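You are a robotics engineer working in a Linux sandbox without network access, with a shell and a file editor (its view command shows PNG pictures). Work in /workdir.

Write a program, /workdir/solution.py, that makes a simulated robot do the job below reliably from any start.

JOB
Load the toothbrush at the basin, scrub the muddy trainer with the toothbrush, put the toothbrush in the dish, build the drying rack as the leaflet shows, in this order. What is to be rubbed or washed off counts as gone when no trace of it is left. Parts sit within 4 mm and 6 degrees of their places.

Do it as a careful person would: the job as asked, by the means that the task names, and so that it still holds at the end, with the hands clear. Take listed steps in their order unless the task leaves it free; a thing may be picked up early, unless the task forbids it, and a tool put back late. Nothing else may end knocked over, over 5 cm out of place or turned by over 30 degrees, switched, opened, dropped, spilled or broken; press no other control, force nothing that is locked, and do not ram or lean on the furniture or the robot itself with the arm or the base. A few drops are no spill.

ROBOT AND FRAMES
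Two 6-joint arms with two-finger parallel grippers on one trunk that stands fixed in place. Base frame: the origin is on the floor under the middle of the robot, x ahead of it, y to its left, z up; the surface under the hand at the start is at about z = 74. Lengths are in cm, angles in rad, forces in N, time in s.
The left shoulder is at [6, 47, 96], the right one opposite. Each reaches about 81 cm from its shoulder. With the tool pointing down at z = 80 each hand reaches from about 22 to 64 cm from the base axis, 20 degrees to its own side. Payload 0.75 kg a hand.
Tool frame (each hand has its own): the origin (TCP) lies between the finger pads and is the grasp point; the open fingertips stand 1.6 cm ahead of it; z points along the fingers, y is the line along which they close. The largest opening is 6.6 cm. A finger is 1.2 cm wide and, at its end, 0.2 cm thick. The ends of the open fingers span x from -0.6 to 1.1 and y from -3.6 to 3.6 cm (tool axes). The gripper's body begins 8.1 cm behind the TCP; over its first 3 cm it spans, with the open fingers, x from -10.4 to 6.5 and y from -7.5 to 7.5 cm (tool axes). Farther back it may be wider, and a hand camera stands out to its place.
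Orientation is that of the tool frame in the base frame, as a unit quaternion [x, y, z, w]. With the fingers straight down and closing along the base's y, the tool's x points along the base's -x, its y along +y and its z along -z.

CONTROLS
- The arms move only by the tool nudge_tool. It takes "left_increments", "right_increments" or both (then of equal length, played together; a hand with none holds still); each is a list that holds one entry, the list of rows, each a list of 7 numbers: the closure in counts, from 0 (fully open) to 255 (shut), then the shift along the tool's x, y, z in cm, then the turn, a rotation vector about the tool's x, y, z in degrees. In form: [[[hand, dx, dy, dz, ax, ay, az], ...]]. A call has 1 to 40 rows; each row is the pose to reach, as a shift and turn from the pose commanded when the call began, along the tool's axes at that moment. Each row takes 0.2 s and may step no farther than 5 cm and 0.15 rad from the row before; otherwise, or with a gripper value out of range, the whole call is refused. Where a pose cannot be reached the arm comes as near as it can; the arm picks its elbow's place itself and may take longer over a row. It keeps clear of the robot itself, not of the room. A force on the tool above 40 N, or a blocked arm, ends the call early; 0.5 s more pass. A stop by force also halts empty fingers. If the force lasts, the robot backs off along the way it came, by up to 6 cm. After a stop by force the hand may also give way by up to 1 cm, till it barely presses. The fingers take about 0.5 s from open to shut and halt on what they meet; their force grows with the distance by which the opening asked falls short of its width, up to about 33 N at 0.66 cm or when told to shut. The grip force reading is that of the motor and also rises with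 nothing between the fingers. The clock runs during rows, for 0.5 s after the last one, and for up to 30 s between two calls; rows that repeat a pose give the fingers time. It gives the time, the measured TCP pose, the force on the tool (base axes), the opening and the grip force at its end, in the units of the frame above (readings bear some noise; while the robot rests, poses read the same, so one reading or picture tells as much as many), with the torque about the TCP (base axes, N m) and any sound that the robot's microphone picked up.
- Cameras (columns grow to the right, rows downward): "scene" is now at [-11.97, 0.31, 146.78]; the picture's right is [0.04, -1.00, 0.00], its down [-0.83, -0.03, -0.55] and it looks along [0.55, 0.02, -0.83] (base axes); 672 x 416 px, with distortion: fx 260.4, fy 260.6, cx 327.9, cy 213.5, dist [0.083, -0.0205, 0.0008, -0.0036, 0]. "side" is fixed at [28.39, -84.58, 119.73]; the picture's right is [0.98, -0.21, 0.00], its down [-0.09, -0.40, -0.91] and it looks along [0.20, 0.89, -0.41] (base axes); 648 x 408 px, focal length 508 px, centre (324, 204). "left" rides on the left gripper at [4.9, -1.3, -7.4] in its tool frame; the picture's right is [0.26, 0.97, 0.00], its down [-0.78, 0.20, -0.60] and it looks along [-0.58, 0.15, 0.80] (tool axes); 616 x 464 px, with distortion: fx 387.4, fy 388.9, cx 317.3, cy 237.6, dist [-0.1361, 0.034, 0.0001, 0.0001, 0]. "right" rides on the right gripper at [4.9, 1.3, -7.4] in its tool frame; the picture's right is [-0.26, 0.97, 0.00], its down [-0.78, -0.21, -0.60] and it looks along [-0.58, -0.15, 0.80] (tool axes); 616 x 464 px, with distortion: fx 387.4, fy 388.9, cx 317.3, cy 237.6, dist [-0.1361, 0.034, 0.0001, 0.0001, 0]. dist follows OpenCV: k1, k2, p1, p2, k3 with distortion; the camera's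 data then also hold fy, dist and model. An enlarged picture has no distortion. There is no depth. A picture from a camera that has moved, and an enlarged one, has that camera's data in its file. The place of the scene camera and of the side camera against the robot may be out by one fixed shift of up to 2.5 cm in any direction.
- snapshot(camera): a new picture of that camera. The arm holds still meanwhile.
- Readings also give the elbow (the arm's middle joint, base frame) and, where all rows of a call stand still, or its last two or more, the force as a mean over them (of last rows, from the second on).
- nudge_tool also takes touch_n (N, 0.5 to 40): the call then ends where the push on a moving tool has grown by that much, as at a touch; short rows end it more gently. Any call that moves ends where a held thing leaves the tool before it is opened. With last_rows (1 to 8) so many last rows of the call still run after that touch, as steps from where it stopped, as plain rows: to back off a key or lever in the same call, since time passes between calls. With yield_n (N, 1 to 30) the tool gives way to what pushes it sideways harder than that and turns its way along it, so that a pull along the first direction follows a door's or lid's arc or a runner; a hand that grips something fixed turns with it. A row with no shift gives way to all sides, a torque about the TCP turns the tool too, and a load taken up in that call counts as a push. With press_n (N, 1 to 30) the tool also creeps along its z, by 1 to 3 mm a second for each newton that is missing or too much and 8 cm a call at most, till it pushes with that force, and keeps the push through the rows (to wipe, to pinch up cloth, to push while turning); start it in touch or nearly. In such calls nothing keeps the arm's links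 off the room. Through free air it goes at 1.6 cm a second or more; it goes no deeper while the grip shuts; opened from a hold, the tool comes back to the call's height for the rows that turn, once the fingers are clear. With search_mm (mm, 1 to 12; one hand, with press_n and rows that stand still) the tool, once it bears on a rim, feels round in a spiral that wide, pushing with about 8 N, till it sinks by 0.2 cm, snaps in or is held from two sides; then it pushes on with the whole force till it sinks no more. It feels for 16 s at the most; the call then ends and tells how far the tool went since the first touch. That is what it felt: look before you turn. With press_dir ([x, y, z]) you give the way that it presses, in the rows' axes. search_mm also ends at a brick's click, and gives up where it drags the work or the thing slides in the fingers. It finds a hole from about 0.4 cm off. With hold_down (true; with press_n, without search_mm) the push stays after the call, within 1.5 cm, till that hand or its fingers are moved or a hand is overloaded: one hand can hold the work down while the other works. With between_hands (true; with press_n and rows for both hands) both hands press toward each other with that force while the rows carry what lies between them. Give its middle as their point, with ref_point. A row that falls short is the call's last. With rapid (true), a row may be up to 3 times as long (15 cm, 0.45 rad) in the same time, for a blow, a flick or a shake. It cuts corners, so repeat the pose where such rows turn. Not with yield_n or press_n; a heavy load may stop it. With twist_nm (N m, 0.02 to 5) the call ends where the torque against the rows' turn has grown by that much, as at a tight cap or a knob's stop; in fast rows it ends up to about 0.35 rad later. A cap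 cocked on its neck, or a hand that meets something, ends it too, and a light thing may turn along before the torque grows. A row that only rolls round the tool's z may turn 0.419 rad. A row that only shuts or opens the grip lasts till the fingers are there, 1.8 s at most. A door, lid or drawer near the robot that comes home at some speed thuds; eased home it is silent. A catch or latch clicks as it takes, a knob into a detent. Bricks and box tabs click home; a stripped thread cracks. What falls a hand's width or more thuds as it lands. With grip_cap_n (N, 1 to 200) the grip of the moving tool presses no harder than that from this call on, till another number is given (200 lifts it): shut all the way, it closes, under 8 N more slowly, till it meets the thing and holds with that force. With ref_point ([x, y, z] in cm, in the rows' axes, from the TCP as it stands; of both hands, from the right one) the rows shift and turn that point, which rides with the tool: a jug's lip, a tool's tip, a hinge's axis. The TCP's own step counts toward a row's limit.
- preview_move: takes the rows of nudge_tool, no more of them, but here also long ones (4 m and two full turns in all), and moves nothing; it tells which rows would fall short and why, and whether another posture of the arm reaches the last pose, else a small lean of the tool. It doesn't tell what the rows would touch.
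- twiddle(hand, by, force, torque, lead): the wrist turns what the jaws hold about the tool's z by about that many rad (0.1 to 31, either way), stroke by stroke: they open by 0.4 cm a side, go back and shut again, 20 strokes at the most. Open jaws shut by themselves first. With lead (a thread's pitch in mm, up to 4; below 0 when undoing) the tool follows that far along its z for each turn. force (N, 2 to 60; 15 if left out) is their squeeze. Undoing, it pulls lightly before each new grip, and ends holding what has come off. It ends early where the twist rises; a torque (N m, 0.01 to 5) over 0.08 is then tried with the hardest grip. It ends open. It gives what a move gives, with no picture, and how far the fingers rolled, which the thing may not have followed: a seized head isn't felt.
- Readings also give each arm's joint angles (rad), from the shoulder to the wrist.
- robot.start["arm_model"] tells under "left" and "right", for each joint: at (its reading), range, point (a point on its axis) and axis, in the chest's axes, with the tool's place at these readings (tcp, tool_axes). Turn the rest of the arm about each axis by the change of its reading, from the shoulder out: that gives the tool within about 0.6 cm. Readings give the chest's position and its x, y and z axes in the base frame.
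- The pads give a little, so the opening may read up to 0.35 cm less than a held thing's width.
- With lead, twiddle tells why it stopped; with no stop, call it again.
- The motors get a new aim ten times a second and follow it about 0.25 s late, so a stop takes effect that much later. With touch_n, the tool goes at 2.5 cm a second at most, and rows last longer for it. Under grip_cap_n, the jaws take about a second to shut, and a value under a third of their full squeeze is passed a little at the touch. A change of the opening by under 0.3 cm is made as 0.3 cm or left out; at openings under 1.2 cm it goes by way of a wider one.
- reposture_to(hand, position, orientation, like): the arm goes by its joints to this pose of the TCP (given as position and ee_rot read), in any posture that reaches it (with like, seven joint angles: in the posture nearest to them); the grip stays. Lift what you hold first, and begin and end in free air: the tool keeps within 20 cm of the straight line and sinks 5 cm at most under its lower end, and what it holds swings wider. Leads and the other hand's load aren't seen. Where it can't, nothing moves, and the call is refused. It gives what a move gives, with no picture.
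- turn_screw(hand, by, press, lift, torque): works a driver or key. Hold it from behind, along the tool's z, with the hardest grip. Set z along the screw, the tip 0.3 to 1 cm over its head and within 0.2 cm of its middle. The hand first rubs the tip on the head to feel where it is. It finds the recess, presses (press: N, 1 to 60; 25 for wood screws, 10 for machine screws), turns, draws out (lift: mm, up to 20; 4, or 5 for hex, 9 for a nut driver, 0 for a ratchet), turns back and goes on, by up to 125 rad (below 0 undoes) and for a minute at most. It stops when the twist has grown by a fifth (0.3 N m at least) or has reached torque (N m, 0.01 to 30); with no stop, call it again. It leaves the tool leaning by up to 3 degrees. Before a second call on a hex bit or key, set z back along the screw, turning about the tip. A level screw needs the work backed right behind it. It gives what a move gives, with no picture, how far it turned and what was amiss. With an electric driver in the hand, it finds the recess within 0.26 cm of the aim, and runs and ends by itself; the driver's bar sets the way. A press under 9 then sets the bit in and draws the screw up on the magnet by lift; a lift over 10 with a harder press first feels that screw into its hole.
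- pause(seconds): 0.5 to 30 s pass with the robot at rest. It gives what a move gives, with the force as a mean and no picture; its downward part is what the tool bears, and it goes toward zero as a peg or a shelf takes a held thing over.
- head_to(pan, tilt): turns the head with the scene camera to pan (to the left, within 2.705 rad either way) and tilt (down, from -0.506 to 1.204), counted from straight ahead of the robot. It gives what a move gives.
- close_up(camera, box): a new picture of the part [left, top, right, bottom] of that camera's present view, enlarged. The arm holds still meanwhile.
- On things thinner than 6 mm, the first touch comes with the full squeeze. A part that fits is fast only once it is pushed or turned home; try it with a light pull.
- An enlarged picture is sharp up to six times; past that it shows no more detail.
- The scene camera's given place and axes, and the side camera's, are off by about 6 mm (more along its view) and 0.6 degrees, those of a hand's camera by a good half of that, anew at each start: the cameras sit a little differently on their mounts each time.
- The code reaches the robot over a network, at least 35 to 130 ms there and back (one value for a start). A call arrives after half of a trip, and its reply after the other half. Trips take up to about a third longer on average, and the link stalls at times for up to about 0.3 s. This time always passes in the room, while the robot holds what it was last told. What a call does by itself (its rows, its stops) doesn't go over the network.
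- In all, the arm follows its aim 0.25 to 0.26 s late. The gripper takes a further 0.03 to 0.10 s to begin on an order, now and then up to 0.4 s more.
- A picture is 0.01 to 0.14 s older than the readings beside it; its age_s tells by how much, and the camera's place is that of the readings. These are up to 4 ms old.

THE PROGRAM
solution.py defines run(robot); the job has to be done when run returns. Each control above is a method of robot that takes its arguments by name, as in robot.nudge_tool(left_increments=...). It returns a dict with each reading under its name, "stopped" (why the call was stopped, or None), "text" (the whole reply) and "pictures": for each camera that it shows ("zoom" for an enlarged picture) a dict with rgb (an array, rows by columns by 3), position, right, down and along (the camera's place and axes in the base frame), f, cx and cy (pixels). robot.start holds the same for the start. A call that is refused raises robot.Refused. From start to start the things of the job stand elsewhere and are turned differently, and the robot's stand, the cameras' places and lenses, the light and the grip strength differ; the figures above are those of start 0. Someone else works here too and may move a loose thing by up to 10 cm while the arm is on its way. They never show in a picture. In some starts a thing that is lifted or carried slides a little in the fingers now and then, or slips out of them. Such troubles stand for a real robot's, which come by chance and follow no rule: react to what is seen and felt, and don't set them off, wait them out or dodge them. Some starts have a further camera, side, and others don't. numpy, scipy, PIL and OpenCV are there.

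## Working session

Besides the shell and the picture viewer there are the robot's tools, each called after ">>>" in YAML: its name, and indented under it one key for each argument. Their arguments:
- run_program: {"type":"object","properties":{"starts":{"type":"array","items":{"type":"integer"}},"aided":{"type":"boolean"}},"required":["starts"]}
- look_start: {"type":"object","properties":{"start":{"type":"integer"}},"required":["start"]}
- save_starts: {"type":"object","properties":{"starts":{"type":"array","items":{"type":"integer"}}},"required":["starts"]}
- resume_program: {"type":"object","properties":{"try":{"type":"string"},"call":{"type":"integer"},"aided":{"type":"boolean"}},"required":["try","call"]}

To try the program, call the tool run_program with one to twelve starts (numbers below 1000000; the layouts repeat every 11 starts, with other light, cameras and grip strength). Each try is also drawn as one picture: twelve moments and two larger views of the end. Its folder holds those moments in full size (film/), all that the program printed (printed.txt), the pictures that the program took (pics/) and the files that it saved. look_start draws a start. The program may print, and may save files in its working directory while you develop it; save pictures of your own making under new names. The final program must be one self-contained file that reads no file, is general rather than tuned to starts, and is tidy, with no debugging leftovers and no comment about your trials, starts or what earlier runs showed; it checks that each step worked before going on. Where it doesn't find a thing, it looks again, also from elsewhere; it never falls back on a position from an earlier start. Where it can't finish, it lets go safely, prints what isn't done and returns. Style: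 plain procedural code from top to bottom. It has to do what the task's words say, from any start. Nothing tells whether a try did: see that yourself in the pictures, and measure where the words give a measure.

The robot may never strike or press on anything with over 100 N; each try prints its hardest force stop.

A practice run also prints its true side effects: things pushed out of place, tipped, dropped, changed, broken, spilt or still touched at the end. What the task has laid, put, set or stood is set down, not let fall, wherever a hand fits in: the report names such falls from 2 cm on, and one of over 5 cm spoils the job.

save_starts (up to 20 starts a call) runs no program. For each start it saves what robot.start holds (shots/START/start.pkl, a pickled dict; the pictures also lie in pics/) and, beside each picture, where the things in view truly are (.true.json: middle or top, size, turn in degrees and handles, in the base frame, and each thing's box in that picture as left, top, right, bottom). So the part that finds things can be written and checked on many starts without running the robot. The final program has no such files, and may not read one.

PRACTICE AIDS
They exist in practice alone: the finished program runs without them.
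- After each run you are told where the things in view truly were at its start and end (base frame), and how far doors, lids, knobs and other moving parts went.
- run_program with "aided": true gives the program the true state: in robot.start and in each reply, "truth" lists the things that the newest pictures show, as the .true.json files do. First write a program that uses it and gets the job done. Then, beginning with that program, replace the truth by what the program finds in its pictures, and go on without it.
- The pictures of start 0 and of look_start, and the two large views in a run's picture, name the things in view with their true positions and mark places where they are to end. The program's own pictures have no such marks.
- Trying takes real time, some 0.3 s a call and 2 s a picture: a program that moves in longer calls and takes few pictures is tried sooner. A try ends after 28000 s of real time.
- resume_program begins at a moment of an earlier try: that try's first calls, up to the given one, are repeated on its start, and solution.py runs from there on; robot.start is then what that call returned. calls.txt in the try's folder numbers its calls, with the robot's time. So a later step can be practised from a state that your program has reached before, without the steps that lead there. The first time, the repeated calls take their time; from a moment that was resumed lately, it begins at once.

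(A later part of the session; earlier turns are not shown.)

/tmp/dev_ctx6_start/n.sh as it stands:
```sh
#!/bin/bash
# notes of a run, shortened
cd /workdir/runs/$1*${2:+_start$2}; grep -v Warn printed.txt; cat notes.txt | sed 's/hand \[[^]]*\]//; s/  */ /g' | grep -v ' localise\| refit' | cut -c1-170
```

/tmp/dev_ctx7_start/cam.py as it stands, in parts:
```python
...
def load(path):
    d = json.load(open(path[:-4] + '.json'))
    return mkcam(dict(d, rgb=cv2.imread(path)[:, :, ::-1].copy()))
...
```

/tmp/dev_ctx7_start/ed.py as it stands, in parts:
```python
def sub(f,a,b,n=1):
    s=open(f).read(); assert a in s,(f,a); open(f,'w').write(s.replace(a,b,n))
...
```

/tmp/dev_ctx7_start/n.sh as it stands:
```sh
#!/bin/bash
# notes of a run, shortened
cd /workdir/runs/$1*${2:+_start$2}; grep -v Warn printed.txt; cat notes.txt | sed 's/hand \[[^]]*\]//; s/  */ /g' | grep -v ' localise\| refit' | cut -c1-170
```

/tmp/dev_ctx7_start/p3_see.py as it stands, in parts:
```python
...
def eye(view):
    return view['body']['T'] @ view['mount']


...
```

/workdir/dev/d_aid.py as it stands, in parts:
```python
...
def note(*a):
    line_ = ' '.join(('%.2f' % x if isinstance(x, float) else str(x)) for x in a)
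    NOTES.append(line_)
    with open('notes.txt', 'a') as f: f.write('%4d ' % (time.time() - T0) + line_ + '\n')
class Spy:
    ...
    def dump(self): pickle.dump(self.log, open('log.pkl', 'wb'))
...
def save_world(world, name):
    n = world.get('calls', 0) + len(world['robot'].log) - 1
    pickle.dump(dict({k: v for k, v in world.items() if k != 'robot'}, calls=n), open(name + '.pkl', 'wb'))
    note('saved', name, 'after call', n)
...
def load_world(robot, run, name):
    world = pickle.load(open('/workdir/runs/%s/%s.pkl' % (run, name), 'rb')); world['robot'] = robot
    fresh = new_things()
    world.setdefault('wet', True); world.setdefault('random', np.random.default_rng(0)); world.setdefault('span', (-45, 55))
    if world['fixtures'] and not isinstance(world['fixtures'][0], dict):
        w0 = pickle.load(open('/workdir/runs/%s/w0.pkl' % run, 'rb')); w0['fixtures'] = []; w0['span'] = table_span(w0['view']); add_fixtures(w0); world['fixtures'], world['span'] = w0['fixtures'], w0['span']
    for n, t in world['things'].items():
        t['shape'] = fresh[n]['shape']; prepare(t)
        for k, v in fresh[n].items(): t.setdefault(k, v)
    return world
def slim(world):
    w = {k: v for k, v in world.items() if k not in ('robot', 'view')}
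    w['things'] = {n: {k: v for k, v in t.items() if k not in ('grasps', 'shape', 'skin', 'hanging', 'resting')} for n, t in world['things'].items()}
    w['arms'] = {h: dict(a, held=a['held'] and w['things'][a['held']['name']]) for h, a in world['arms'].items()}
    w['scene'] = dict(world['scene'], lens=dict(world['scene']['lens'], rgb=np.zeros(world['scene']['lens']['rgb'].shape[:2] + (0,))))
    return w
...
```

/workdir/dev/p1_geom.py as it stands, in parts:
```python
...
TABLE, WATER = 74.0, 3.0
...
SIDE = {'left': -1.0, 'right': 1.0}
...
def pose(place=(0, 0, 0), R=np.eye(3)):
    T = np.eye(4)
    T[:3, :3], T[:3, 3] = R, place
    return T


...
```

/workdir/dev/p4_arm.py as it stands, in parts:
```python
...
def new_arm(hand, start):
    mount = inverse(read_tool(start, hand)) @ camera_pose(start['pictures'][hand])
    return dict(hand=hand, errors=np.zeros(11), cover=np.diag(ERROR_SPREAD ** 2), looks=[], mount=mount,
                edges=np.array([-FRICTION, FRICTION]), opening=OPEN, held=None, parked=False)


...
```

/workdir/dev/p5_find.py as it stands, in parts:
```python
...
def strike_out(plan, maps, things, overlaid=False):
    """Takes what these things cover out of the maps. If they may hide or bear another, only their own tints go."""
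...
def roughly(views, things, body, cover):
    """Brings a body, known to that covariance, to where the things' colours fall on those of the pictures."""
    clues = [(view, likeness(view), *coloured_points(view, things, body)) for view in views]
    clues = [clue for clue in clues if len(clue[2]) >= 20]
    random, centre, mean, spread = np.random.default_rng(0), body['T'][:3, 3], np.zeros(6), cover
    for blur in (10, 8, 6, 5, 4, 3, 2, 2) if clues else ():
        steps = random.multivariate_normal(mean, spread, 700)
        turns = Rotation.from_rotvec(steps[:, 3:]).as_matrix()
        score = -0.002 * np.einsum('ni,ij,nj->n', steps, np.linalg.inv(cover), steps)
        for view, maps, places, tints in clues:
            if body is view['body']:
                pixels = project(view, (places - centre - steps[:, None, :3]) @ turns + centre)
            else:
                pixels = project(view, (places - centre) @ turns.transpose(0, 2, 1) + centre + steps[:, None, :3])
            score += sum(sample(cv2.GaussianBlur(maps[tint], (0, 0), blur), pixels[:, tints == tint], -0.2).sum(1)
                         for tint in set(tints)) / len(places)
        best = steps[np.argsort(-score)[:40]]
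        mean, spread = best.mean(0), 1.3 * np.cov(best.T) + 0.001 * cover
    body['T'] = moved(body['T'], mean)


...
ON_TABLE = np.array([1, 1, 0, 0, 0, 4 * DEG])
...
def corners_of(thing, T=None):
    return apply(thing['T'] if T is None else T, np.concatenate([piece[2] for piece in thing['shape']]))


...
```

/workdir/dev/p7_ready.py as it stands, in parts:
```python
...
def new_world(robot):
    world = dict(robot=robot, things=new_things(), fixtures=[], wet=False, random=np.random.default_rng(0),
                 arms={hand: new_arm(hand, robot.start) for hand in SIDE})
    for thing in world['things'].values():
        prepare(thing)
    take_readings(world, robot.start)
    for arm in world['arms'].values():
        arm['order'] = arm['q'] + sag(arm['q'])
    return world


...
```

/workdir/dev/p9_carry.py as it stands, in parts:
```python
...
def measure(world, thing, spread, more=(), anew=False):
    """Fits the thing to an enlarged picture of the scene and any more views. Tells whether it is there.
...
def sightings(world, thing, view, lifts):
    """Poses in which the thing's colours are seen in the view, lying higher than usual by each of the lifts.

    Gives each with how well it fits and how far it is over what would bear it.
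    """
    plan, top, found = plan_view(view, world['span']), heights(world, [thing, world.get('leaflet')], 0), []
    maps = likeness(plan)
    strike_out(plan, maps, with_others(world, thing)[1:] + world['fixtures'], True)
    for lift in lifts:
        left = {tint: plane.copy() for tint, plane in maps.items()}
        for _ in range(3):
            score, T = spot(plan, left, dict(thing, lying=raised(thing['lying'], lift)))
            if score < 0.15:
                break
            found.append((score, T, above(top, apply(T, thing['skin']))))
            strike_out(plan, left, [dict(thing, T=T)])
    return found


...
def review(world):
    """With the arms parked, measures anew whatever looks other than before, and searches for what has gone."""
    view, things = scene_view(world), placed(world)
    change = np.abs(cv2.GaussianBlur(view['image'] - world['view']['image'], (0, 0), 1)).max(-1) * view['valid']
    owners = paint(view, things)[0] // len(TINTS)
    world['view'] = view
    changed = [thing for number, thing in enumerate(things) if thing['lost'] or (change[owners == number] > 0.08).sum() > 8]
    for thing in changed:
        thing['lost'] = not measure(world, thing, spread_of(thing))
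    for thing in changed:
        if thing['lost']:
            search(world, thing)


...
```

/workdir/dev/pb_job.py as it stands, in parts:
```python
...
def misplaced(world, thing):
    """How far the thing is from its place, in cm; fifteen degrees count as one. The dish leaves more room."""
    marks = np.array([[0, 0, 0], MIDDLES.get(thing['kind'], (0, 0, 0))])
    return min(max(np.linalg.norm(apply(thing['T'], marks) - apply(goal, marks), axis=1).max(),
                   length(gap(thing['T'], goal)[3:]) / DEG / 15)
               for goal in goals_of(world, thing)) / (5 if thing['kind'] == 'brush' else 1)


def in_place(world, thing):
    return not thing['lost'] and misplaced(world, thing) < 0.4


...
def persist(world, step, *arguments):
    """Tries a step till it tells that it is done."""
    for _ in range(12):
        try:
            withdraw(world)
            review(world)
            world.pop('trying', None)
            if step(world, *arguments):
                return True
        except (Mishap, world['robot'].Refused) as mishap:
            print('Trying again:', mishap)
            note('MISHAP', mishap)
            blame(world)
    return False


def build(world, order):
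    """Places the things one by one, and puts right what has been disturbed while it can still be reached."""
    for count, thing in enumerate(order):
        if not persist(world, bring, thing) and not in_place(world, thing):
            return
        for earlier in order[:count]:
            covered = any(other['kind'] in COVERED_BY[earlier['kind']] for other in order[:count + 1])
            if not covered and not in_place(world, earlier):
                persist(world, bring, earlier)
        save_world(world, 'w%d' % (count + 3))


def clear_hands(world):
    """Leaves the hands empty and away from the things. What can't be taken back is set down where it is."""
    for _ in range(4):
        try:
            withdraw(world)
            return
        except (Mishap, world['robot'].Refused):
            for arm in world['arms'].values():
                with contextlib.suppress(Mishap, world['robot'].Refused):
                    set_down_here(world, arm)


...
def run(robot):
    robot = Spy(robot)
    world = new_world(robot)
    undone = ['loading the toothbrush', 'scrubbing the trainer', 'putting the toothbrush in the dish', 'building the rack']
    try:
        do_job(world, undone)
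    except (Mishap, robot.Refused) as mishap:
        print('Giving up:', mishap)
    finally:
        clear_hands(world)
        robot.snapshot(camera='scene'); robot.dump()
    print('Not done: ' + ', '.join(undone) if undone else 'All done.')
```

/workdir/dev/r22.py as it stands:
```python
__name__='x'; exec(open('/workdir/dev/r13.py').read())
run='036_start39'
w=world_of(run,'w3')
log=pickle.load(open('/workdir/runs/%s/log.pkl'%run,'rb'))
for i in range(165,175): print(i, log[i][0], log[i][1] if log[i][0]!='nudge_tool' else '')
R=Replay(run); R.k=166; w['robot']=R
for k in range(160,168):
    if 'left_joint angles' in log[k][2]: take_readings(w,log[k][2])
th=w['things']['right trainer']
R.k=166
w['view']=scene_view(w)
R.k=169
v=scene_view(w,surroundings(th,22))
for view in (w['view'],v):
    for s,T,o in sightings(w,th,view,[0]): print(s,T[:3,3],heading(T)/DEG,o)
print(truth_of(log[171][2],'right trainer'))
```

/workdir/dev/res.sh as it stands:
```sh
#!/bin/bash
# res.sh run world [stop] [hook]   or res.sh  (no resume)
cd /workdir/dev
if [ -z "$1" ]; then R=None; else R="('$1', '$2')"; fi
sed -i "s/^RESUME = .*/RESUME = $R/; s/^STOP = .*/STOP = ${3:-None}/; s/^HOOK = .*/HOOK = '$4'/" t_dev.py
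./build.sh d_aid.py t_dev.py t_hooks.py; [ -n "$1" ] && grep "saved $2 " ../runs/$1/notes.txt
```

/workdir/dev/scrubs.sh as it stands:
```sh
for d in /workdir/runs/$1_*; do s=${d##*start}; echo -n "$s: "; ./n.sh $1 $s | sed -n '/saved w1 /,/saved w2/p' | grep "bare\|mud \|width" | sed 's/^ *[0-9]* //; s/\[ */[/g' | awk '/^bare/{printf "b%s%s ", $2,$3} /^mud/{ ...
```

```bash
cd /workdir/dev; cat ed.py; cat > /tmp/e.py <<'E'
exec(open('/workdir/dev/ed.py').read())
sub('p5_find.py', """    clues = [clue for clue in clues if len(clue[2]) >= 20]
""", """    clues = [clue for clue in clues if len(clue[2]) >= 20]
    for view, maps, _, _ in clues:
        if body is not view['body']:
            strike_out(view, maps, [thing for thing in things if thing is not body], True)
""")
E
python3 /tmp/e.py; ./res.sh; cat >> r22.py <<'E'
for k in (170,171):
    R.k=k; th['T']=pose([46.5,32,74]); print(measure(w,th,ON_TABLE,(),True))
    R.k=k; th['T']=pose([46.5,32,74]); print(measure(w,th,ON_TABLE,(),False))
E
python3 r22.py
```

```text
def sub(f,a,b,n=1):
    s=open(f).read(); assert a in s,(f,a); open(f,'w').write(s.replace(a,b,n))
def swap(f,start,end,new):
    s=open(f).read(); a=s.index(start); b=s.index(end,a) if end else len(s); open(f,'w').write(s[:a]+new+s[b:])
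2103 ../solution.py
165 nudge_tool 
166 reposture_to {'hand': 'left', 'position': [26.73685790944266, 61.68709873587087, 108.13779850195328], 'orientation': [-0.015681464219434935, 0.9998184181770668, 0.00947908182267006, 0.005231573533999275], 'like': [-0.6084782159267071, -0.35726125232209843, 0.0, 1.863517868871032, -0.00988770954206915, 1.6160632999547109, -0.5776547885418428]}
167 snapshot {'camera': 'scene'}
168 close_up {'camera': 'scene', 'box': [111.25858869736335, 162.48080089349997, 255.1032430037372, 251.52749165458857]}
169 close_up {'camera': 'scene', 'box': [155.40114656814274, 162.08070580483866, 298.09887407935963, 250.41739426416342]}
170 close_up {'camera': 'scene', 'box': [110.91396109616069, 140.5490610341883, 315.80068505160153, 267.3836996732707]}
171 close_up {'camera': 'scene', 'box': [156.76696982822298, 145.11386636194683, 289.66955974491793, 227.38689821513893]}
172 close_up {'camera': 'scene', 'box': [157.63956986963385, 145.12804908521326, 290.5315443783235, 227.3945094953545]}
173 close_up {'camera': 'scene', 'box': [307.08125095807907, 66.24900379676325, 419.08125095807907, 135.58233713009656]}
174 nudge_tool 
0.4877152871847831 [46.5 32.  74. ] 0.0 0.0
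0.23147605626566817 [ 86.5  -11.75  74.  ] -67.99999999999999 0.0
0.19532661182774377 [48.  9. 74.] -75.0 -2.8000030517578125
0.4323192740276401 [46.5  31.75 74.  ] 0.0 0.0
0.1883563724496255 [42.   17.25 74.  ] 2.0 -2.8000030517578125
[{'name': 'muddy trainer', 'centre': [45.9, 31.3, 79.3], 'size': [25.8, 9.5, 10.6], 'yaw': 0.0, 'tilt': 0, 'foot_top_z': [74.0, 84.6]}]
measure right trainer [-0.38 -0.52  0.    0.   -0.   -0.03] 0.92 960 #163
True
measure right trainer [-0.38 -0.52  0.    0.   -0.   -0.01] 0.92 960 #164
True
measure right trainer [-0.38 -0.52  0.   -0.   -0.   -0.01] 0.93 945 #165
True
measure right trainer [-0.37 -0.52  0.    0.   -0.   -0.  ] 0.93 945 #166
True
```

```bash
cd /workdir/dev; cat > /tmp/e.py <<'E'
exec(open('/workdir/dev/ed.py').read())
sub('p9_carry.py', """    for lift in lifts:
        left =""", """    highest = 0.6 * (eye(view)[2, 3] - TABLE) - corners_of(thing, thing['lying'])[:, 2].max()
    for lift in [lift for lift in lifts if lift < highest]:
        left =""")
sub('p7_ready.py', """                 arms={hand: new_arm(hand, robot.start) for hand in SIDE})""", """                 arms={hand: new_arm(hand, robot.start) for hand in SIDE},
                 troubles=(Mishap, robot.Refused, ValueError, LookupError, cv2.error))""")
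sub('pb_job.py', """        except (Mishap, world['robot'].Refused) as mishap:
            print('Trying again:', mishap)
            note('MISHAP', mishap)""", """        except world['troubles'] as trouble:
            print('Trying again:', trouble)
            note('MISHAP', trouble, '' if isinstance(trouble, Mishap) else 'UNEXPECTED ' + __import__('traceback').format_exc())""")
sub('pb_job.py', """        except (Mishap, world['robot'].Refused):
            for arm in world['arms'].values():
                with contextlib.suppress(Mishap, world['robot'].Refused):""", """        except world['troubles']:
            for arm in world['arms'].values():
                with contextlib.suppress(*world['troubles']):""")
sub('pb_job.py', """    except (Mishap, robot.Refused) as mishap:
        print('Giving up:', mishap)""", """    except world['troubles'] as trouble:
        print('Giving up:', trouble)""")
sub('d_aid.py', "    world.setdefault('wet', True);", "    world['troubles'] = (Mishap, getattr(robot, 'Refused', Mishap), ValueError, LookupError, cv2.error)\n    world.setdefault('wet', True);")
sub('d_aid.py', "pickle.dump(dict({k: v for k, v in world.items() if k != 'robot'}, calls=n)", "pickle.dump(dict({k: v for k, v in world.items() if k not in ('robot', 'troubles')}, calls=n)")
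sub('d_aid.py', "if k not in ('robot', 'view')}", "if k not in ('robot', 'view', 'troubles')}")
E
python3 /tmp/e.py; grep -n "Refused" p*.py; python3 score.py 036 | sed -n 1,60p; cat score.py
```

```text
p7_ready.py:22:                 troubles=(Mishap, robot.Refused, ValueError, LookupError, cv2.error))
036_start38 worst 0.25 n=9 mt(+0.1 +0.2 +0) wt(-0.1 +0.2 +0) sf(-0.0 +0.0 +0) sf(-0.0 -0.0 +0) cr(+0.0 +0.0 +0) cr(+0.1 -0.0 +0) li(-0.0 +0.0 +0) ri(-0.1 +0.1 +0) brush 0.2 z74.9
036_start39 worst 44.44 n=9 mt(+7.4 +30.5 -2) wt(+0.3 +29.0 -2) sf(+27.4 -8.0 -2) sf(+26.5 -1.8 +7) cr(+4.0 -19.7 -2) cr(+4.1 -25.9 -3) li(+8.6 -40.9 -34) ri(+2.0 -39.0 -34) brush 0.0 z74.9
036_start40 worst 0.40 n=9 mt(+0.1 +0.0 +0) wt(-0.0 +0.4 +0) sf(-0.0 +0.0 +0) sf(-0.0 +0.1 +0) cr(-0.0 +0.2 +0) cr(-0.1 +0.1 +0) li(-0.0 +0.1 -1) ri(+0.1 +0.1 -1) brush 0.0 z74.9
036_start41 worst 0.31 n=9 mt(+0.1 +0.2 +1) wt(+0.2 +0.2 +0) sf(+0.0 +0.0 +0) sf(-0.0 -0.0 +0) cr(+0.0 +0.1 +0) cr(+0.0 -0.2 +0) li(+0.0 -0.1 +0) ri(+0.2 +0.2 +0) brush 0.1 z74.9
036_start42 worst 0.25 n=9 mt(-0.1 -0.0 +0) wt(+0.2 -0.1 -1) sf(-0.0 +0.0 +0) sf(+0.0 -0.0 +0) cr(-0.1 +0.2 +0) cr(-0.0 +0.1 +0) li(-0.0 +0.0 -1) ri(-0.1 +0.0 +0) brush 0.2 z74.9
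036_start43 worst 0.30 n=9 mt(+0.1 +0.3 +0) wt(-0.1 -0.1 +0) sf(-0.0 +0.0 +0) sf(-0.0 -0.0 +0) cr(-0.1 +0.2 +0) cr(-0.0 -0.1 +0) li(+0.0 +0.1 +0) ri(-0.0 +0.1 +0) brush 0.3 z74.9
036_start44 worst 0.17 n=9 mt(-0.0 +0.1 +0) wt(+0.0 +0.0 -1) sf(+0.0 +0.0 +0) sf(+0.1 +0.1 -1) cr(+0.0 +0.1 +0) cr(+0.0 +0.2 +0) li(-0.0 +0.1 -1) ri(-0.2 -0.1 +0) brush 0.1 z74.9
036_start45 worst 0.21 n=9 mt(+0.1 -0.2 +0) wt(-0.1 +0.1 +1) sf(+0.0 +0.0 +0) sf(+0.0 -0.0 +0) cr(-0.0 -0.1 +1) cr(-0.0 -0.1 +0) li(-0.1 +0.0 +0) ri(+0.1 +0.2 +0) brush 0.1 z74.9
036_start46 worst 0.25 n=9 mt(+0.2 -0.0 +1) wt(+0.0 +0.2 +1) sf(+0.1 +0.1 +0) sf(+0.1 -0.0 +0) cr(+0.1 +0.2 +0) cr(+0.0 +0.2 +0) li(+0.1 +0.0 +0) ri(+0.1 +0.1 +1) brush 0.0 z74.9
036_start47 worst 0.20 n=9 mt(-0.2 -0.0 +0) wt(+0.0 +0.2 +1) sf(+0.0 +0.0 +0) sf(+0.0 -0.0 +0) cr(+0.0 +0.1 +0) cr(-0.1 +0.0 +0) li(+0.0 -0.0 +0) ri(+0.0 +0.0 +0) brush 0.1 z74.9
036_start48 worst 0.20 n=9 mt(-0.0 +0.2 +0) wt(+0.1 -0.1 -1) sf(-0.0 +0.0 +0) sf(-0.0 -0.0 +0) cr(-0.0 -0.1 +0) cr(+0.1 +0.1 +0) li(+0.0 -0.0 +0) ri(+0.1 +0.1 +0) brush 0.1 z74.9
036_start49 worst 0.16 n=9 mt(+0.0 +0.1 -1) wt(+0.1 +0.1 +0) sf(-0.0 +0.0 +0) sf(-0.0 -0.0 +0) cr(-0.1 +0.1 +0) cr(-0.0 -0.1 +0) li(-0.0 +0.0 -1) ri(+0.0 +0.0 +0) brush 0.1 z74.9
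import pickle,sys,glob,numpy as np
np.set_printoptions(precision=2,suppress=True,linewidth=200)
def score(truth):
    T={}
    for t in truth:
        if 'centre' in t: T.setdefault(t['name'],[]).append(t)
    tr=T['rack tray'][0]; fr=sorted(T.get('side frame',[]),key=lambda t:t['centre'][1])
    a=np.radians(tr['yaw']+90)
    if len(fr)==2 and fr[0]['centre'][2]>82 and fr[1]['centre'][2]>82:
        d=np.subtract(fr[1]['centre'],fr[0]['centre']); a=np.clip(np.arctan2(-d[0],d[1]),a-.009,a+.009)
    R=np.array([[np.cos(a),-np.sin(a),0],[np.sin(a),np.cos(a),0],[0,0,1]]); o=np.r_[tr['centre'][:2],74]
    goals={'muddy trainer':[(0,-5.6,6.17)],'washed trainer':[(0,5.6,6.17)],'side frame':[(0,13.2,8.62),(0,-13.2,8.62)],'cross rail':[(6,0,16.2),(-6,0,16.2)],'left washed insole':[(-4.8,5.82,17)],'right washed insole':[(-4.8,-5.82,17)]}
    out=[];worst=0
    for n,g in goals.items():
        for t in T.get(n,[]):
            e=min((R.T@(t['centre']-o)-x for x in g),key=np.linalg.norm); worst=max(worst,np.linalg.norm(e))
            out.append('%s(%+.1f %+.1f %+d)'%(n[0]+n.split()[-1][0],e[0],e[1],round((t['yaw']-np.degrees(a)+45)%90-45)))
    if 'toothbrush' in T and 'dish' in T:
        b=T['toothbrush'][0]; d=[x for x in T['dish']][0]; out.append('brush %.1f z%.1f'%(np.hypot(*np.subtract(b['centre'],d['centre'])[:2]),b['centre'][2]))
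    return 'worst %.2f n=%d '%(worst,len(out))+' '.join(out)
if __name__=='__main__':
  for d in sorted(glob.glob('/workdir/runs/%s*'%sys.argv[1])):
    log=pickle.load(open(d+'/log.pkl','rb'))
    try: print(d[14:],score([r for n,k,r in log if n=='snapshot' and k['camera']=='scene'][-1]['truth']))
    except Exception as e: print(d,repr(e))
```

```bash
cd /workdir/dev; cat pa_wash.py; bash scrubs.sh 036
```

```text
# ---------------------------------------------------------------- washing

BRISTLES = np.array([7.55, 0, -0.75])
TOE = box(np.arange(5.5, 11.1, 0.1), np.arange(-3.0, 3.01, 0.1), [0])[:, :2].reshape(56, 61, 2)


def on_upper(trainer, spots):
    """The points of the trainer's upper over these spots of its own ground plan, in the base frame."""
    rows = np.array([np.interp(spots[:, 0], UPPER[:, 0], column) for column in UPPER.T]).T
    z = [np.interp(trainer['side'] * y, row[2:7], row[9:14]) for y, row in zip(spots[:, 1], rows)]
    return apply(trainer['T'], np.c_[spots, z])


def find_mud(world, trainer):
    """The spots of the trainer's toe that are browner than its cloth."""
    points = on_upper(trainer, TOE.reshape(-1, 2))
    view = scene_view(world, points)
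    pixels = np.float32(project(view, points)).reshape(TOE.shape)
    colours = cv2.GaussianBlur(cv2.remap(view['image'], pixels[..., 0], pixels[..., 1], cv2.INTER_LINEAR), (0, 0), 1.5)
    brown = (colours[..., 0] - colours[..., 2]) / (colours[..., 0] + colours[..., 2] + 1e-6)
    cap = np.linalg.norm((TOE - (8.2, 0)) / (2.0, 2.1), axis=-1) < 1
    if not sample(view['valid'], pixels[cap], False).all():
        raise Mishap("the %s's toe is hidden" % trainer['name'])
    brown -= np.percentile(brown[cap], 10)
    muddy = cap & (brown > 0.12)
    note('mud', int(muddy.sum()), brown[cap].max(), TOE[muddy].mean(0) if muddy.any() else '', mud_picture(world, colours, brown, cap))
    return TOE[muddy]


def dip_poses(world):
    """The brush with its bristles under water and its handle clear of the basin's rim, each pose with its cost."""
    brush = world['things']['toothbrush']
    top, centre = heights(world, [brush], 0.5), world['things']['basin']['T'][:3, 3] + (0, 0, 1.8)
    found = [(pose(centre + beyond * rz(yaw * DEG)[:, 0], rz(yaw * DEG) @ ry(dip * DEG) @ rx(roll * DEG)) @ pose(-BRISTLES),
              (roll / 70) ** 2 + (yaw / 200) ** 2) for beyond, dip in ((-1.5, 42), (0, 35), (1.8, 29))
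             for yaw in range(-120, 121, 15) for roll in range(-48, 49, 12)]
    return [(T, cost) for T, cost in found if above(top, apply(T, brush['skin'])) > 0.3]


def scrub_poses(world, trainer, spot):
    """The brush across the toe with its bristles a little over the spot and its handle clear, each pose with its cost."""
    brush = world['things']['toothbrush']
    point, ahead, behind = apply(inverse(trainer['T']), on_upper(trainer, spot + np.array([[0, 0], [1.2, 0], [-1.2, 0]])))
    sloping = trainer['T'] @ pose(point + (0, 0, 1), ry(np.arctan2(behind[2] - ahead[2], 2.4)))
    top, handle = heights(world, [brush], 1.5), brush['skin'][brush['skin'][:, 0] < 0.5]
    found = [(sloping @ pose(R=rz(side * (90 + more) * DEG) @ ry(2 * DEG)) @ pose(-BRISTLES),
              abs(more) / 60 + 0.1 * (side < 0)) for side in (1, -1) for more in (-15, 0, 15, 30, 45)]
    return [(T, cost) for T, cost in found if above(top, apply(T, handle)) > 1.5]


def dish_poses(world):
    """The brush in the middle of the dish, resting on its bristles and its tail."""
    return [world['things']['dish']['T'] @ pose([0, 0, 0.85], rz((yaw + more) * DEG) @ ry(-2.3 * DEG))
            for more in (0, -6, 6) for yaw in (0, 180)]


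def best_pose(world, arm, G, options, top=None):
    """Of the poses of the brush held by G, with their costs, the best for the arm: its worth and the pose."""
    top = heights(world, [world['things']['toothbrush']]) if top is None else top
    rated = [(worth([comfort(arm, T @ G, 1.6, top)], cost), T) for T, cost in options]
    return max(rated, key=lambda pair: pair[0], default=(-np.inf, None))


def reached(world, arm, options, near=None):
    """The best of these poses for the brush as it is held; if one is given, the nearer to that the better."""
    if near is not None:
        options = [(T, cost + 2 * length(gap(near, T)[3:])) for T, cost in options]
    value, T = best_pose(world, arm, arm['grasp'], options)
    if value == -np.inf:
        raise Mishap("the toothbrush doesn't get there as it is held")
    return T


def brush_hold(world, T, by_head, needs):
    """The worth, arm and grasp of the best hold on the brush at T that reaches a pose in each of the lists."""
    brush = world['things']['toothbrush']
    top, best = heights(world, [brush]), (-np.inf, None, None)
    for arm, grasp, value in holds(world, brush, T, top):
        total = worth([value], grasp['cost']) if (grasp['place'][0] > 4) == by_head else -np.inf
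        for options, least in needs:
            if total > best[0]:
                total += max(best_pose(world, arm, grasp['G'], options, top)[0], least)
        best = max(best, (total, arm, grasp), key=lambda hold: hold[0])
    return best


def load_brush(world):
    """Takes the brush by its handle, holds the bristles under water and lays it back."""
    brush, basin = at_hand(world, 'toothbrush'), at_hand(world, 'basin')
    _, arm, grasp = brush_hold(world, brush['T'], False, [(dip_poses(world), -np.inf)])
    if arm is None:
        raise Mishap('no arm can bring the toothbrush to the basin')
    pick(world, arm, brush, grasp)
    T = reached(world, arm, dip_poses(world))
    travel(world, arm, within_reach(arm, raised(T @ arm['grasp'], 8)))
    look(world, arm, basin)
    look(world, arm, brush)
    goal = reached(world, arm, dip_poses(world), T) @ arm['grasp']
    travel(world, arm, within_reach(arm, raised(goal, 8)), 1.5)
    glide(world, arm, goal, 1.0)
    take_readings(world, world['robot'].pause(seconds=2))
    look(world, arm, brush)
    world['wet'] = apply(brush['T'], BRISTLES)[2] < TABLE + WATER - 0.6
    note('under water', TABLE + WATER - apply(brush['T'], BRISTLES)[2])
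    glide(world, arm, raised(tool(arm), 7), 1.0)
    take_readings(world, world['robot'].pause(seconds=1.5))
    put(world, arm, arm['source'])
    return world['wet']


def stroke(world, arm, trainer, spot, R):
    """Strokes over the spot, the tool turned as R, toward the tip of the toe: that way the trainer isn't pushed off."""
    start, end = on_upper(trainer, spot + np.array([[-1.3, 0], [1.4, 0]])) - R @ apply(inverse(arm['grasp']), BRISTLES)
    places = [start + (0, 0, 0.7), start - (0, 0, 0.35), end - (0, 0, 0.55), end + (0, 0, 0.7)] * 6
    glide(world, arm, pose(start + (0, 0, 1), R), 1.0)
    follow(world, arm, [joints_to(arm, pose(place, R)) for place in places], 1.0, False)
    glide(world, arm, pose(start + (0, 0, 6), R), 1.0, False)


def scrub(world):
    """Takes the wet brush by its head, where it can press, and scrubs till no mud is left, and then a little more."""
    brush, trainer = at_hand(world, 'toothbrush'), at_hand(world, 'right trainer')
    if world.get('clean'):
        return True
    if not world['wet']:
        load_brush(world)
        return False
    if 'patch' not in world:
        spots = find_mud(world, trainer)
        if not len(spots):
            raise Mishap('no mud is seen on the trainer')
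        world['patch'], world['finish'] = spots.mean(0), [(0.7, 0), (0, 0)]
    needs = [(scrub_poses(world, trainer, world['patch']), -np.inf), ([(T, 0) for T in dish_poses(world)], -1)]
    _, arm, grasp = brush_hold(world, brush['T'], True, needs)
    if arm is None:
        raise Mishap('no arm can bring the toothbrush to the trainer')
    pick(world, arm, brush, grasp)
    T = reached(world, arm, scrub_poses(world, trainer, world['patch']))
    over = T @ arm['grasp']
    travel(world, arm, raised(over, 5))
    for _ in range(10):
        look(world, arm, trainer)
        look(world, arm, brush)
        spots = find_mud(world, trainer)
        if not len(spots) and not world['finish']:
            world['clean'] = True
            value, T = best_pose(world, arm, arm['grasp'], [(T, 0) for T in dish_poses(world)])
            put(world, arm, T if value > -np.inf else arm['source'])
            return True
        bare = apply(arm['grasp'], finger_points(arm['width']))[:, 2].min() - BRISTLES[2]
        note('bare', bare, gap(T, brush['T'])[3:] / DEG, gap(grasp['G'], arm['grasp'])[3:] / DEG)
        if bare < 0.25 or length(gap(grasp['G'], arm['grasp'])[3:]) > 10 * DEG:
            break
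        stroke(world, arm, trainer, spots.mean(0) if len(spots) else world['patch'] + world['finish'].pop(), over[:3, :3])
    else:
        world['wet'] = False
    put(world, arm, arm['source'])
    return False
38: m809 | m817 b0.71[0.64 m697 b0.59[1.54 m225 b0.46[2.75 m0 b0.35[5.62 m0 b0.21[6.05 | m0 b0.75[0.15 m0 
39: m856 | m860 b0.88[0.63 m778 b0.71[0.11 m220 b0.59[0.25 m0 b0.52[1.24 m0 b0.43[0.98 m0 
40: m837 | m830 b0.80[0.15 m769 b0.64[1.76 m278 b0.55[2.54 m0 b0.48[4.52 m0 b0.42[5.08 m0 
41: m863 | m855 b0.90[-0.64 m776 b0.76[0.17 m253 b0.69[0.64 m0 b0.61[1.68 m0 b0.47[1.76 m0 
42: m842 | m841 b0.58[0.1 m766 b0.44[2.82 m286 b0.30[4.83 m0 b0.23[5.9 | m0 b0.52[-0.33 m0 b0.50[1.31 m0 
43: m833 | m831 b0.70[0.71 m729 b0.51[2.13 m240 b0.30[6.57 m0 b-0.03[6.75 | m0 b0.60[-0.3 m0 b0.38[1.54 m0 
44: m853 | m859 b0.72[0.58 m800 b0.51[2.31 m331 b0.34[3.11 m187 b0.21[5.38 | m192 b0.88[0.03 m0 b0.63[4.33 m0 b0.44[5.34 m0 
45: m833 | m827 b0.74[-0.17 m706 b0.67[0.38 m0 b0.64[0.68 m0 b0.59[1.1 m0 
46: m841 | m853 b0.91[0.81 m707 b0.74[0.55 m0 b0.67[0.33 m0 b0.61[0.23 m0 
47: m834 | m844 b0.77[0.05 m671 b0.61[0.49 m0 b0.52[0.53 m0 b0.45[-1.01 m0 
48: m836 | m840 b0.82[0.6 m776 b0.56[2.7 m325 b0.37[5.28 m185 b0.28[6.12 m0 b0.10[7.37 | m0 b0.67[-0.15 m0 b0.39[3.41 m0 
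49: m808 | m806 b0.71[1.96 m730 b0.49[3.94 m222 b0.31[5.48 m0 b0.09[6.98 | m0 b0.66[0.07 m0 b0.42[3.49 m0 
```

```bash
cd /workdir/dev; for s in 40 43 41; do echo "--- $s"; grep -E "trainer|tray" ../runs/036_start$s/notes.txt | grep -E "==|measure|move|down" | tail -16 | cut -c1-200; done; python3 - <<'E'
import pickle,numpy as np
for s in (40,43,41):
    log=pickle.load(open('/workdir/runs/036_start%d/log.pkl'%s,'rb'))
    t=[r for n,k,r in log if n=='snapshot' and k['camera']=='scene'][-1]['truth']
    print(s)
    for x in t:
        if 'centre' in x and any(k in x['name'] for k in ('trainer','tray','frame','rail')): print('  ',x['name'],x['centre'],x.get('yaw'))
E
```

```text
--- 40
 434 measure left trainer [ 0.05  0.3   0.   -0.   -0.    1.18] 0.93 1128 #243 err [ 0.22 -0.18 -0.04] yaw -0.6/-1.0 tilt 0.0/0
 434 == left trainer off by 0.22 False [-0.04  0.22  0.   -0.   -0.    0.78]
 535 measure tray [ 0.04 -0.09 -0.    0.    0.    0.03] 0.93 2878 #328
 536 measure right trainer [ 0.03 -0.06  0.   -0.   -0.    0.04] 0.94 1167 #329 err [ 0.11 -0.02 -0.04] yaw -1.1/-1.0 tilt 0.0/0
 622 measure tray [ 0.   -0.   -0.    0.   -0.    0.01] 0.92 2722 #384
 659 measure tray [-0.01 -0.   -0.    0.    0.    0.01] 0.97 2584 #414
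 660 measure left trainer [ 0.01  0.01  0.    0.   -0.    0.02] 0.93 1105 #415 err [ 0.1  -0.08 -0.04] yaw -0.6/-1.0 tilt 0.0/0
 660 measure right trainer [ 0. -0.  0. -0. -0.  0.] 0.92 1179 #416 err [ 0.12 -0.02 -0.04] yaw -1.1/-1.0 tilt 0.0/0
 704 measure tray [ 0.01  0.   -0.    0.   -0.   -0.02] 0.93 2578 #453
 705 measure left trainer [-0. -0.  0.  0. -0. -0.] 0.88 1111 #454 err [ 0.09 -0.08 -0.04] yaw -0.6/-1.0 tilt 0.0/0
 706 measure right trainer [-0.    0.    0.   -0.   -0.    0.01] 0.87 1173 #455 err [ 0.11 -0.02 -0.04] yaw -1.1/-1.0 tilt 0.0/0
 743 measure tray [-0.  0. -0.  0. -0.  0.] 0.94 2484 #482
 744 measure left trainer [-0.02 -0.01 -0.   -0.   -0.   -0.09] 0.65 1070 #483 err [ 0.07 -0.1  -0.04] yaw -0.7/-1.0 tilt 0.0/0
 784 measure tray [ 0. -0. -0.  0. -0.  0.] 0.94 2408 #515
 785 measure left trainer [ 0.   -0.   -0.    0.   -0.    0.03] 0.95 718 #516 err [ 0.07 -0.09 -0.04] yaw -0.7/-1.0 tilt 0.0/0
 785 measure right trainer [-0.03  0.02  0.    0.    0.    0.13] 0.71 1137 #517 err [ 0.09 -0.   -0.04] yaw -1.0/-1.0 tilt 0.0/0
--- 43
 629 measure tray [ 0.08 -0.2  -0.    0.    0.    0.1 ] 0.64 5530 #366
 629 measure left trainer [ 0.08 -0.09  0.   -0.   -0.    0.84] 0.95 1155 #367 err [ 0.09 -0.   -0.04] yaw 3.4/3.0 tilt 0.0/0
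 629 == left trainer off by 0.13 False [-0.09 -0.1  -0.   -0.   -0.   -0.07]
 682 measure tray [-0.   -0.01 -0.    0.    0.   -0.01] 0.92 2777 #406
 775 measure tray [-0. -0. -0.  0.  0.  0.] 0.91 2633 #467
 817 measure tray [-0. -0. -0.  0.  0.  0.] 0.94 2500 #498
 817 measure left trainer [ 0. -0.  0. -0. -0. -0.] 0.95 1170 #499 err [ 0.1   0.   -0.04] yaw 3.4/3.0 tilt 0.0/0
 818 measure right trainer [ 0.06 -0.16  0.    0.   -0.    0.08] 0.93 1091 #500 err [ 0.1  -0.04 -0.04] yaw 3.7/3.0 tilt 0.0/0
 857 measure tray [ 0.    0.01 -0.    0.    0.   -0.  ] 0.91 2488 #535
 858 measure left trainer [-0. -0.  0. -0. -0. -0.] 0.89 1176 #536 err [ 0.09 -0.   -0.04] yaw 3.4/3.0 tilt 0.0/0
 858 measure right trainer [-0.   -0.    0.    0.   -0.   -0.03] 0.88 1086 #537 err [ 0.1  -0.05 -0.04] yaw 3.7/3.0 tilt 0.0/0
 893 measure tray [ 0.   -0.01 -0.    0.    0.   -0.  ] 0.94 2386 #566
 894 measure left trainer [-0.01 -0.    0.   -0.   -0.   -0.02] 0.74 1105 #567 err [ 0.08  0.   -0.04] yaw 3.4/3.0 tilt 0.0/0
 925 measure tray [ 0. -0. -0.  0. -0.  0.] 0.88 2399 #593
 925 measure left trainer [-0.    0.    0.   -0.   -0.    0.02] 0.92 877 #594 err [ 0.08  0.   -0.04] yaw 3.4/3.0 tilt 0.0/0
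 926 measure right trainer [-0.01  0.01  0.    0.   -0.    0.1 ] 0.69 1022 #595 err [ 0.08 -0.03 -0.04] yaw 3.8/3.0 tilt 0.0/0
--- 41
 649 measure tray [ 0.    0.   -0.    0.   -0.    0.02] 0.91 2787 #372
 695 measure tray [-0.    0.   -0.    0.    0.    0.01] 0.95 2652 #407
 695 measure left trainer [ 0.    0.01  0.   -0.   -0.    0.02] 0.91 1143 #408 err [ 0.12  0.05 -0.04] yaw -2.4/-2.0 tilt 0.0/0
 696 measure right trainer [ 0.    0.    0.   -0.   -0.   -0.01] 0.94 1176 #409 err [ 0.02 -0.01 -0.04] yaw -2.2/-1.0 tilt 0.0/0
 744 measure tray [ 0.    0.   -0.    0.   -0.   -0.01] 0.87 2635 #449
 745 measure left trainer [-0. -0. -0.  0. -0. -0.] 0.86 1149 #450 err [ 0.12  0.05 -0.04] yaw -2.4/-2.0 tilt 0.0/0
 746 measure right trainer [-0.   -0.    0.    0.   -0.   -0.01] 0.88 1176 #451 err [ 0.02 -0.01 -0.04] yaw -2.2/-1.0 tilt 0.0/0
 781 measure tray [-0. -0.  0. -0. -0.  0.] 0.93 2450 #479
 781 measure left trainer [-0. -0. -0.  0.  0.  0.] 0.90 1069 #480 err [ 0.12  0.04 -0.04] yaw -2.4/-2.0 tilt 0.0/0
 782 measure right trainer [-0.01 -0.02 -0.    0.    0.   -0.18] 0.66 1108 #481 err [ 0.01 -0.03 -0.04] yaw -2.4/-1.0 tilt 0.0/0
 813 measure tray [-0.  0. -0.  0. -0. -0.] 0.92 2439 #506
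 813 measure left trainer [-0.    0.   -0.    0.    0.   -0.02] 0.70 1067 #507 err [ 0.12  0.05 -0.04] yaw -2.4/-2.0 tilt 0.0/0
 814 measure right trainer [ 0.01  0.02  0.    0.   -0.    0.16] 0.95 1103 #508 err [ 0.02 -0.01 -0.04] yaw -2.2/-1.0 tilt 0.0/0
 856 measure tray [-0.    0.   -0.    0.   -0.    0.01] 0.93 2411 #542
 857 measure left trainer [-0.  0. -0.  0.  0.  0.] 0.94 783 #543 err [ 0.12  0.05 -0.04] yaw -2.4/-2.0 tilt 0.0/0
 858 measure right trainer [-0.    0.01  0.    0.   -0.    0.07] 0.75 1101 #544 err [ 0.02 -0.01 -0.04] yaw -2.1/-1.0 tilt 0.0/0
40
   muddy trainer [34.8, -5.7, 80.2] -1.0
   rack tray [34.8, -0.1, 75.4] -91.0
   side frame [35.1, 13.1, 82.6] 89.0
   cross rail [40.8, 0.0, 90.2] -91.0
   side frame [34.5, -13.2, 82.6] -91.0
   cross rail [28.7, 0.1, 90.2] 89.0
   washed trainer [34.9, 5.9, 80.2] -1.0
43
   muddy trainer [36.7, -6.2, 80.2] 3.0
   rack tray [36.3, -0.9, 75.4] -87.0
   side frame [35.5, 12.3, 82.6] 93.0
   cross rail [42.2, -0.4, 90.2] 93.0
   side frame [37.0, -14.1, 82.6] -87.0
   cross rail [30.3, -1.3, 90.2] 93.0
   washed trainer [35.9, 4.6, 80.2] 3.0
41
   muddy trainer [41.5, -1.4, 80.2] -1.0
   rack tray [41.6, 4.0, 75.4] -92.0
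   side frame [42.0, 17.2, 82.6] 88.0
   cross rail [47.6, 3.9, 90.2] 88.0
   side frame [41.2, -9.2, 82.6] -92.0
   cross rail [35.6, 4.0, 90.2] 88.0
   washed trainer [42.0, 9.8, 80.2] -2.0
```

```bash
cd /workdir/dev; grep -E "trainer|tray|==" ../runs/036_start40/notes.txt | awk '$1>330 && $1<560' | cut -c1-200; python3 - <<'E'
import pickle,numpy as np
log=pickle.load(open('/workdir/runs/036_start40/log.pkl','rb'))
last={}
for i,(n,k,r) in enumerate(log):
    for x in r.get('truth',[]):
        if 'centre' in x and any(k in x['name'] for k in ('trainer','tray')):
            v=(x['centre'],x.get('yaw'))
            if last.get(x['name'])!=v: print(i,x['name'],v)
            last[x['name']]=v
E
```

```text
 335 look right trainer hand [ 0.1  -0.03  0.13 -0.12 -0.03  0.04] thing [0. 0. 0. 0. 0. 0.] 0.14 483 #174 err [-0.17 -0.2  -0.08] yaw -1.4/-1.0 tilt 0.5/2
 356 measure tray [ 0.01  0.01 -0.    0.    0.    0.01] 0.75 8541 #188
 357 measure left trainer [ 0.01  0.    0.   -0.   -0.    0.  ] 0.98 985 #189 err [ 0.02 -0.01  0.  ] yaw -5.1/-5.0 tilt 0.0/0
 358 measure right trainer [ 0.14 -0.05  0.   -0.   -0.    0.25] 0.94 1182 #190 err [ 0.11 -0.06 -0.04] yaw -1.2/-1.0 tilt 0.0/0
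 358 == right trainer off by 0.14 False [ 0.13 -0.06  0.   -0.   -0.    0.23]
 359 == left trainer off by 29.90 False [ 5.37 29.4  -0.86 -0.   -0.   -3.68]
 359 move left trainer -0.00
 362 look left trainer hand [ 0.02 -0.01 -0.04 -0.08 -0.03 -0.  ] thing [-0.01 -0.01 -0.    0.   -0.   -0.01] 0.97 1157 #194 err [ 0.01 -0.02  0.  ] yaw -5.1/-5.0 tilt 0.0/0
 376 look left trainer hand [ 0.03  0.15  0.03 -0.24  0.05 -0.13] thing [0. 0. 0. 0. 0. 0.] 0.26 447 #201 err [-0.05 -0.08  0.22] yaw -1.5/-1.0 tilt 0.7/2
 397 measure tray [-0. -0. -0.  0.  0. -0.] 0.63 5780 #215
 399 measure left trainer [ 0.21  0.19  0.   -0.   -0.    1.01] 0.92 1131 #217 err [ 0.07 -0.01 -0.04] yaw -0.4/-1.0 tilt 0.0/0
 400 measure right trainer [-0.    0.    0.   -0.   -0.   -0.01] 0.92 1165 #218 err [ 0.11 -0.05 -0.04] yaw -1.2/-1.0 tilt 0.0/0
 400 == left trainer off by 0.29 False [ 0.21  0.19 -0.   -0.   -0.    1.01]
 400 move left trainer -0.00
 405 look left trainer hand [-0.01  0.05  0.04 -0.08 -0.1  -0.14] thing [-0.02  0.04  0.   -0.    0.    0.18] 0.88 1089 #221 err [ 0.06  0.02 -0.04] yaw -0.2/-1.0 tilt 0.0/0
 416 look left trainer hand [ 0.    0.1  -0.01 -0.14  0.04 -0.11] thing [0. 0. 0. 0. 0. 0.] 0.11 463 #230 err [ 0.03 -0.07  0.01] yaw -1.9/-1.0 tilt 0.1/3
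 434 measure left trainer [ 0.05  0.3   0.   -0.   -0.    1.18] 0.93 1128 #243 err [ 0.22 -0.18 -0.04] yaw -0.6/-1.0 tilt 0.0/0
 434 == left trainer off by 0.22 False [-0.04  0.22  0.   -0.   -0.    0.78]
 435 == frame2 off by 28.40 False [27.66  4.8   0.2  89.9  -4.61 -2.4 ]
 535 measure tray [ 0.04 -0.09 -0.    0.    0.    0.03] 0.93 2878 #328
 536 measure right trainer [ 0.03 -0.06  0.   -0.   -0.    0.04] 0.94 1167 #329 err [ 0.11 -0.02 -0.04] yaw -1.1/-1.0 tilt 0.0/0
 538 == frame2 off by 0.08 False [   0.02   -0.08    0.     -0.      0.   -179.9 ]
 539 == frame1 off by 27.25 False [23.94  2.88  0.2  89.83  7.53  9.7 ]
0 muddy trainer ([34.4, 22.2, 79.3], -2.0)
0 rack tray ([34.7, 0.0, 75.4], -91.0)
0 washed trainer ([40.3, 35.0, 79.3], -5.0)
130 muddy trainer ([34.3, 22.2, 79.3], -2.0)
139 muddy trainer ([34.3, 22.1, 79.3], -2.0)
170 muddy trainer ([34.5, 22.2, 79.2], -2.0)
171 muddy trainer ([34.5, 22.3, 81.2], -2.0)
172 muddy trainer ([34.7, -5.6, 83.5], -1.0)
173 muddy trainer ([34.7, -5.5, 83.5], -1.0)
175 muddy trainer ([34.8, -5.5, 81.2], -1.0)
176 muddy trainer ([34.7, -5.3, 80.3], -2.0)
177 muddy trainer ([34.8, -5.3, 80.3], -1.0)
178 muddy trainer ([34.7, -5.3, 80.3], -1.0)
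179 muddy trainer ([34.8, -5.3, 80.3], -1.0)
180 muddy trainer ([34.8, -5.4, 80.5], -1.0)
181 muddy trainer ([34.8, -5.4, 80.7], -1.0)
182 muddy trainer ([34.8, -5.5, 80.2], -1.0)
183 muddy trainer ([34.7, -5.6, 80.2], -1.0)
197 washed trainer ([40.3, 35.1, 79.1], -4.0)
198 washed trainer ([40.2, 34.9, 81.1], -5.0)
199 washed trainer ([35.1, 5.5, 83.0], -1.0)
202 washed trainer ([34.9, 5.6, 80.8], -1.0)
203 washed trainer ([34.8, 5.7, 80.4], -1.0)
204 washed trainer ([34.8, 5.7, 80.3], -1.0)
205 washed trainer ([35.2, 5.7, 80.5], 0.0)
206 washed trainer ([35.0, 5.6, 80.3], 0.0)
207 washed trainer ([34.8, 5.7, 80.4], -1.0)
208 washed trainer ([35.0, 5.6, 80.5], -1.0)
209 washed trainer ([35.1, 5.6, 79.9], 0.0)
210 washed trainer ([35.1, 5.8, 80.2], -1.0)
226 muddy trainer ([34.8, -5.7, 80.2], -1.0)
226 rack tray ([34.8, -0.1, 75.4], -91.0)
226 washed trainer ([35.2, 5.7, 80.2], 1.0)
227 washed trainer ([35.1, 5.9, 81.7], 0.0)
228 washed trainer ([34.9, 5.5, 83.0], -1.0)
231 washed trainer ([34.9, 5.4, 81.1], -1.0)
232 washed trainer ([34.9, 5.4, 80.6], -1.0)
233 washed trainer ([34.9, 5.5, 80.6], -1.0)
234 washed trainer ([34.9, 5.5, 80.5], -1.0)
235 washed trainer ([34.9, 5.5, 80.6], -1.0)
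236 washed trainer ([34.9, 5.4, 80.8], -1.0)
237 washed trainer ([34.9, 5.6, 80.0], -1.0)
238 washed trainer ([34.8, 5.8, 80.2], -1.0)
239 washed trainer ([34.8, 5.9, 80.2], -1.0)
296 washed trainer ([34.9, 5.9, 80.2], -1.0)
```

```bash
cd /workdir/dev; cat > /tmp/e.py <<'E'
exec(open('/workdir/dev/ed.py').read())
sub('p9_carry.py', '''    """With the arms parked, measures anew whatever looks other than before, and searches for what has gone."""''',
 '''    """With the arms parked, measures anew the tray and whatever looks other than before. Searches for what has gone."""''')
sub('p9_carry.py', """    changed = [thing for number, thing in enumerate(things) if thing['lost'] or (change[owners == number] > 0.08).sum() > 8]
""", """    changed = [thing for number, thing in enumerate(things)
               if thing['lost'] or thing['kind'] == 'tray' or (change[owners == number] > 0.08).sum() > 8]
""")
sub('pb_job.py', """def in_place(world, thing):
    return not thing['lost'] and misplaced(world, thing) < 0.4
""", """def in_place(world, thing, within=0.4):
    return not thing['lost'] and misplaced(world, thing) < within
""")
sub('pb_job.py', "if not covered and not in_place(world, earlier):", "if not covered and not in_place(world, earlier, 0.3):")
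sub('pa_wash.py', "if bare < 0.25 or", "if bare < 0.35 or")
E
python3 /tmp/e.py; ./res.sh 036_start39 w3 3
```

```text
2107 ../solution.py
 348 saved w3 after call 160
```

>>> resume_program:
  try: "036_start39"
  call: 160
  aided: true

```text
start 39: the program ran to its end; ended at 329 s after 62 calls; force stops 0; side effects: none; picture: runs/037_start39/film.png
truly, at the start (base frame, cm): toothbrush middle [63.8, 50.6, 76.0], turned -22.0 degrees; basin middle [77.2, 32.4, 77.0], turned 102.0 degrees; muddy trainer middle [39.1, 29.2, 79.3], turned 1.0 degrees; dish top [35.5, 55.1, 74.4], turned -97.0 degrees; rack tray middle [39.4, 6.2, 75.4], turned -88.0 degrees; side frame middle [66.6, 12.4, 74.6], turned 90.0 degrees; cross rail middle [38.1, -13.6, 74.9], turned 0.0 degrees; side frame middle [66.4, -7.9, 74.6], turned 99.0 degrees; cross rail middle [38.4, -19.8, 74.9], turned -1.0 degrees; washed trainer middle [38.5, 40.8, 79.3], turned 0.0 degrees; left washed insole middle [44.4, -28.7, 75.8], turned -32.0 degrees; right washed insole middle [38.2, -38.7, 75.8], turned -32.0 degrees; insole ball middle [52.0, -33.6, 75.8], turned to -0.0 degrees (shut -50.0, open 65.0); dish middle [35.5, 55.1, 74.8], turned -97.0 degrees; insole rest middle [46.8, -37.2, 74.8], turned -122.0 degrees
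truly, at the end (base frame, cm): toothbrush middle [35.5, 55.1, 74.9], turned 173.0 degrees; basin middle [77.2, 32.4, 77.0], turned 102.0 degrees; muddy trainer middle [39.6, 0.6, 80.2], turned 2.0 degrees; dish top [35.5, 55.1, 74.4], turned -97.0 degrees; rack tray middle [39.4, 6.2, 75.4], turned -88.0 degrees; side frame middle [66.6, 12.4, 74.6], turned 90.0 degrees; cross rail middle [38.1, -13.6, 74.9], turned 0.0 degrees; side frame middle [66.4, -7.9, 74.6], turned 99.0 degrees; cross rail middle [38.4, -19.8, 74.9], turned -1.0 degrees; washed trainer middle [39.3, 12.0, 80.2], turned 2.0 degrees; left washed insole middle [44.4, -28.7, 75.8], turned -32.0 degrees; right washed insole middle [38.2, -38.7, 75.8], turned -32.0 degrees; dish middle [35.5, 55.1, 74.8], turned -97.0 degrees; insole ball middle [46.0, -43.4, 75.8], turned to -0.0 degrees (shut -50.0, open 65.0); insole toe middle [50.6, -45.9, 75.8], turned to 0.0 degrees (shut -50.0, open 65.0)
truly, parts that move: insole ball turns from -50 (shut) to 65 (open) degrees: -0 at the start, -0 to -0 on the way, -0 at the end; insole toe turns from -50 (shut) to 65 (open) degrees: 0 at the start, 0 to 0 on the way, 0 at the end; insole ball turns from -50 (shut) to 65 (open) degrees: -0 at the start, -0 to -0 on the way, -0 at the end; insole ball turns from -50 (shut) to 65 (open) degrees: -0 at the start, -0 to -0 on the way, -0 at the end; insole toe turns from -50 (shut) to 65 (open) degrees: 0 at the start, 0 to 0 on the way, 0 at the end; insole toe turns from -50 (shut) to 65 (open) degrees: 0 at the start, 0 to 0 on the way, 0 at the end
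Trying again: the right trainer isn't seen where it should be
[]
```

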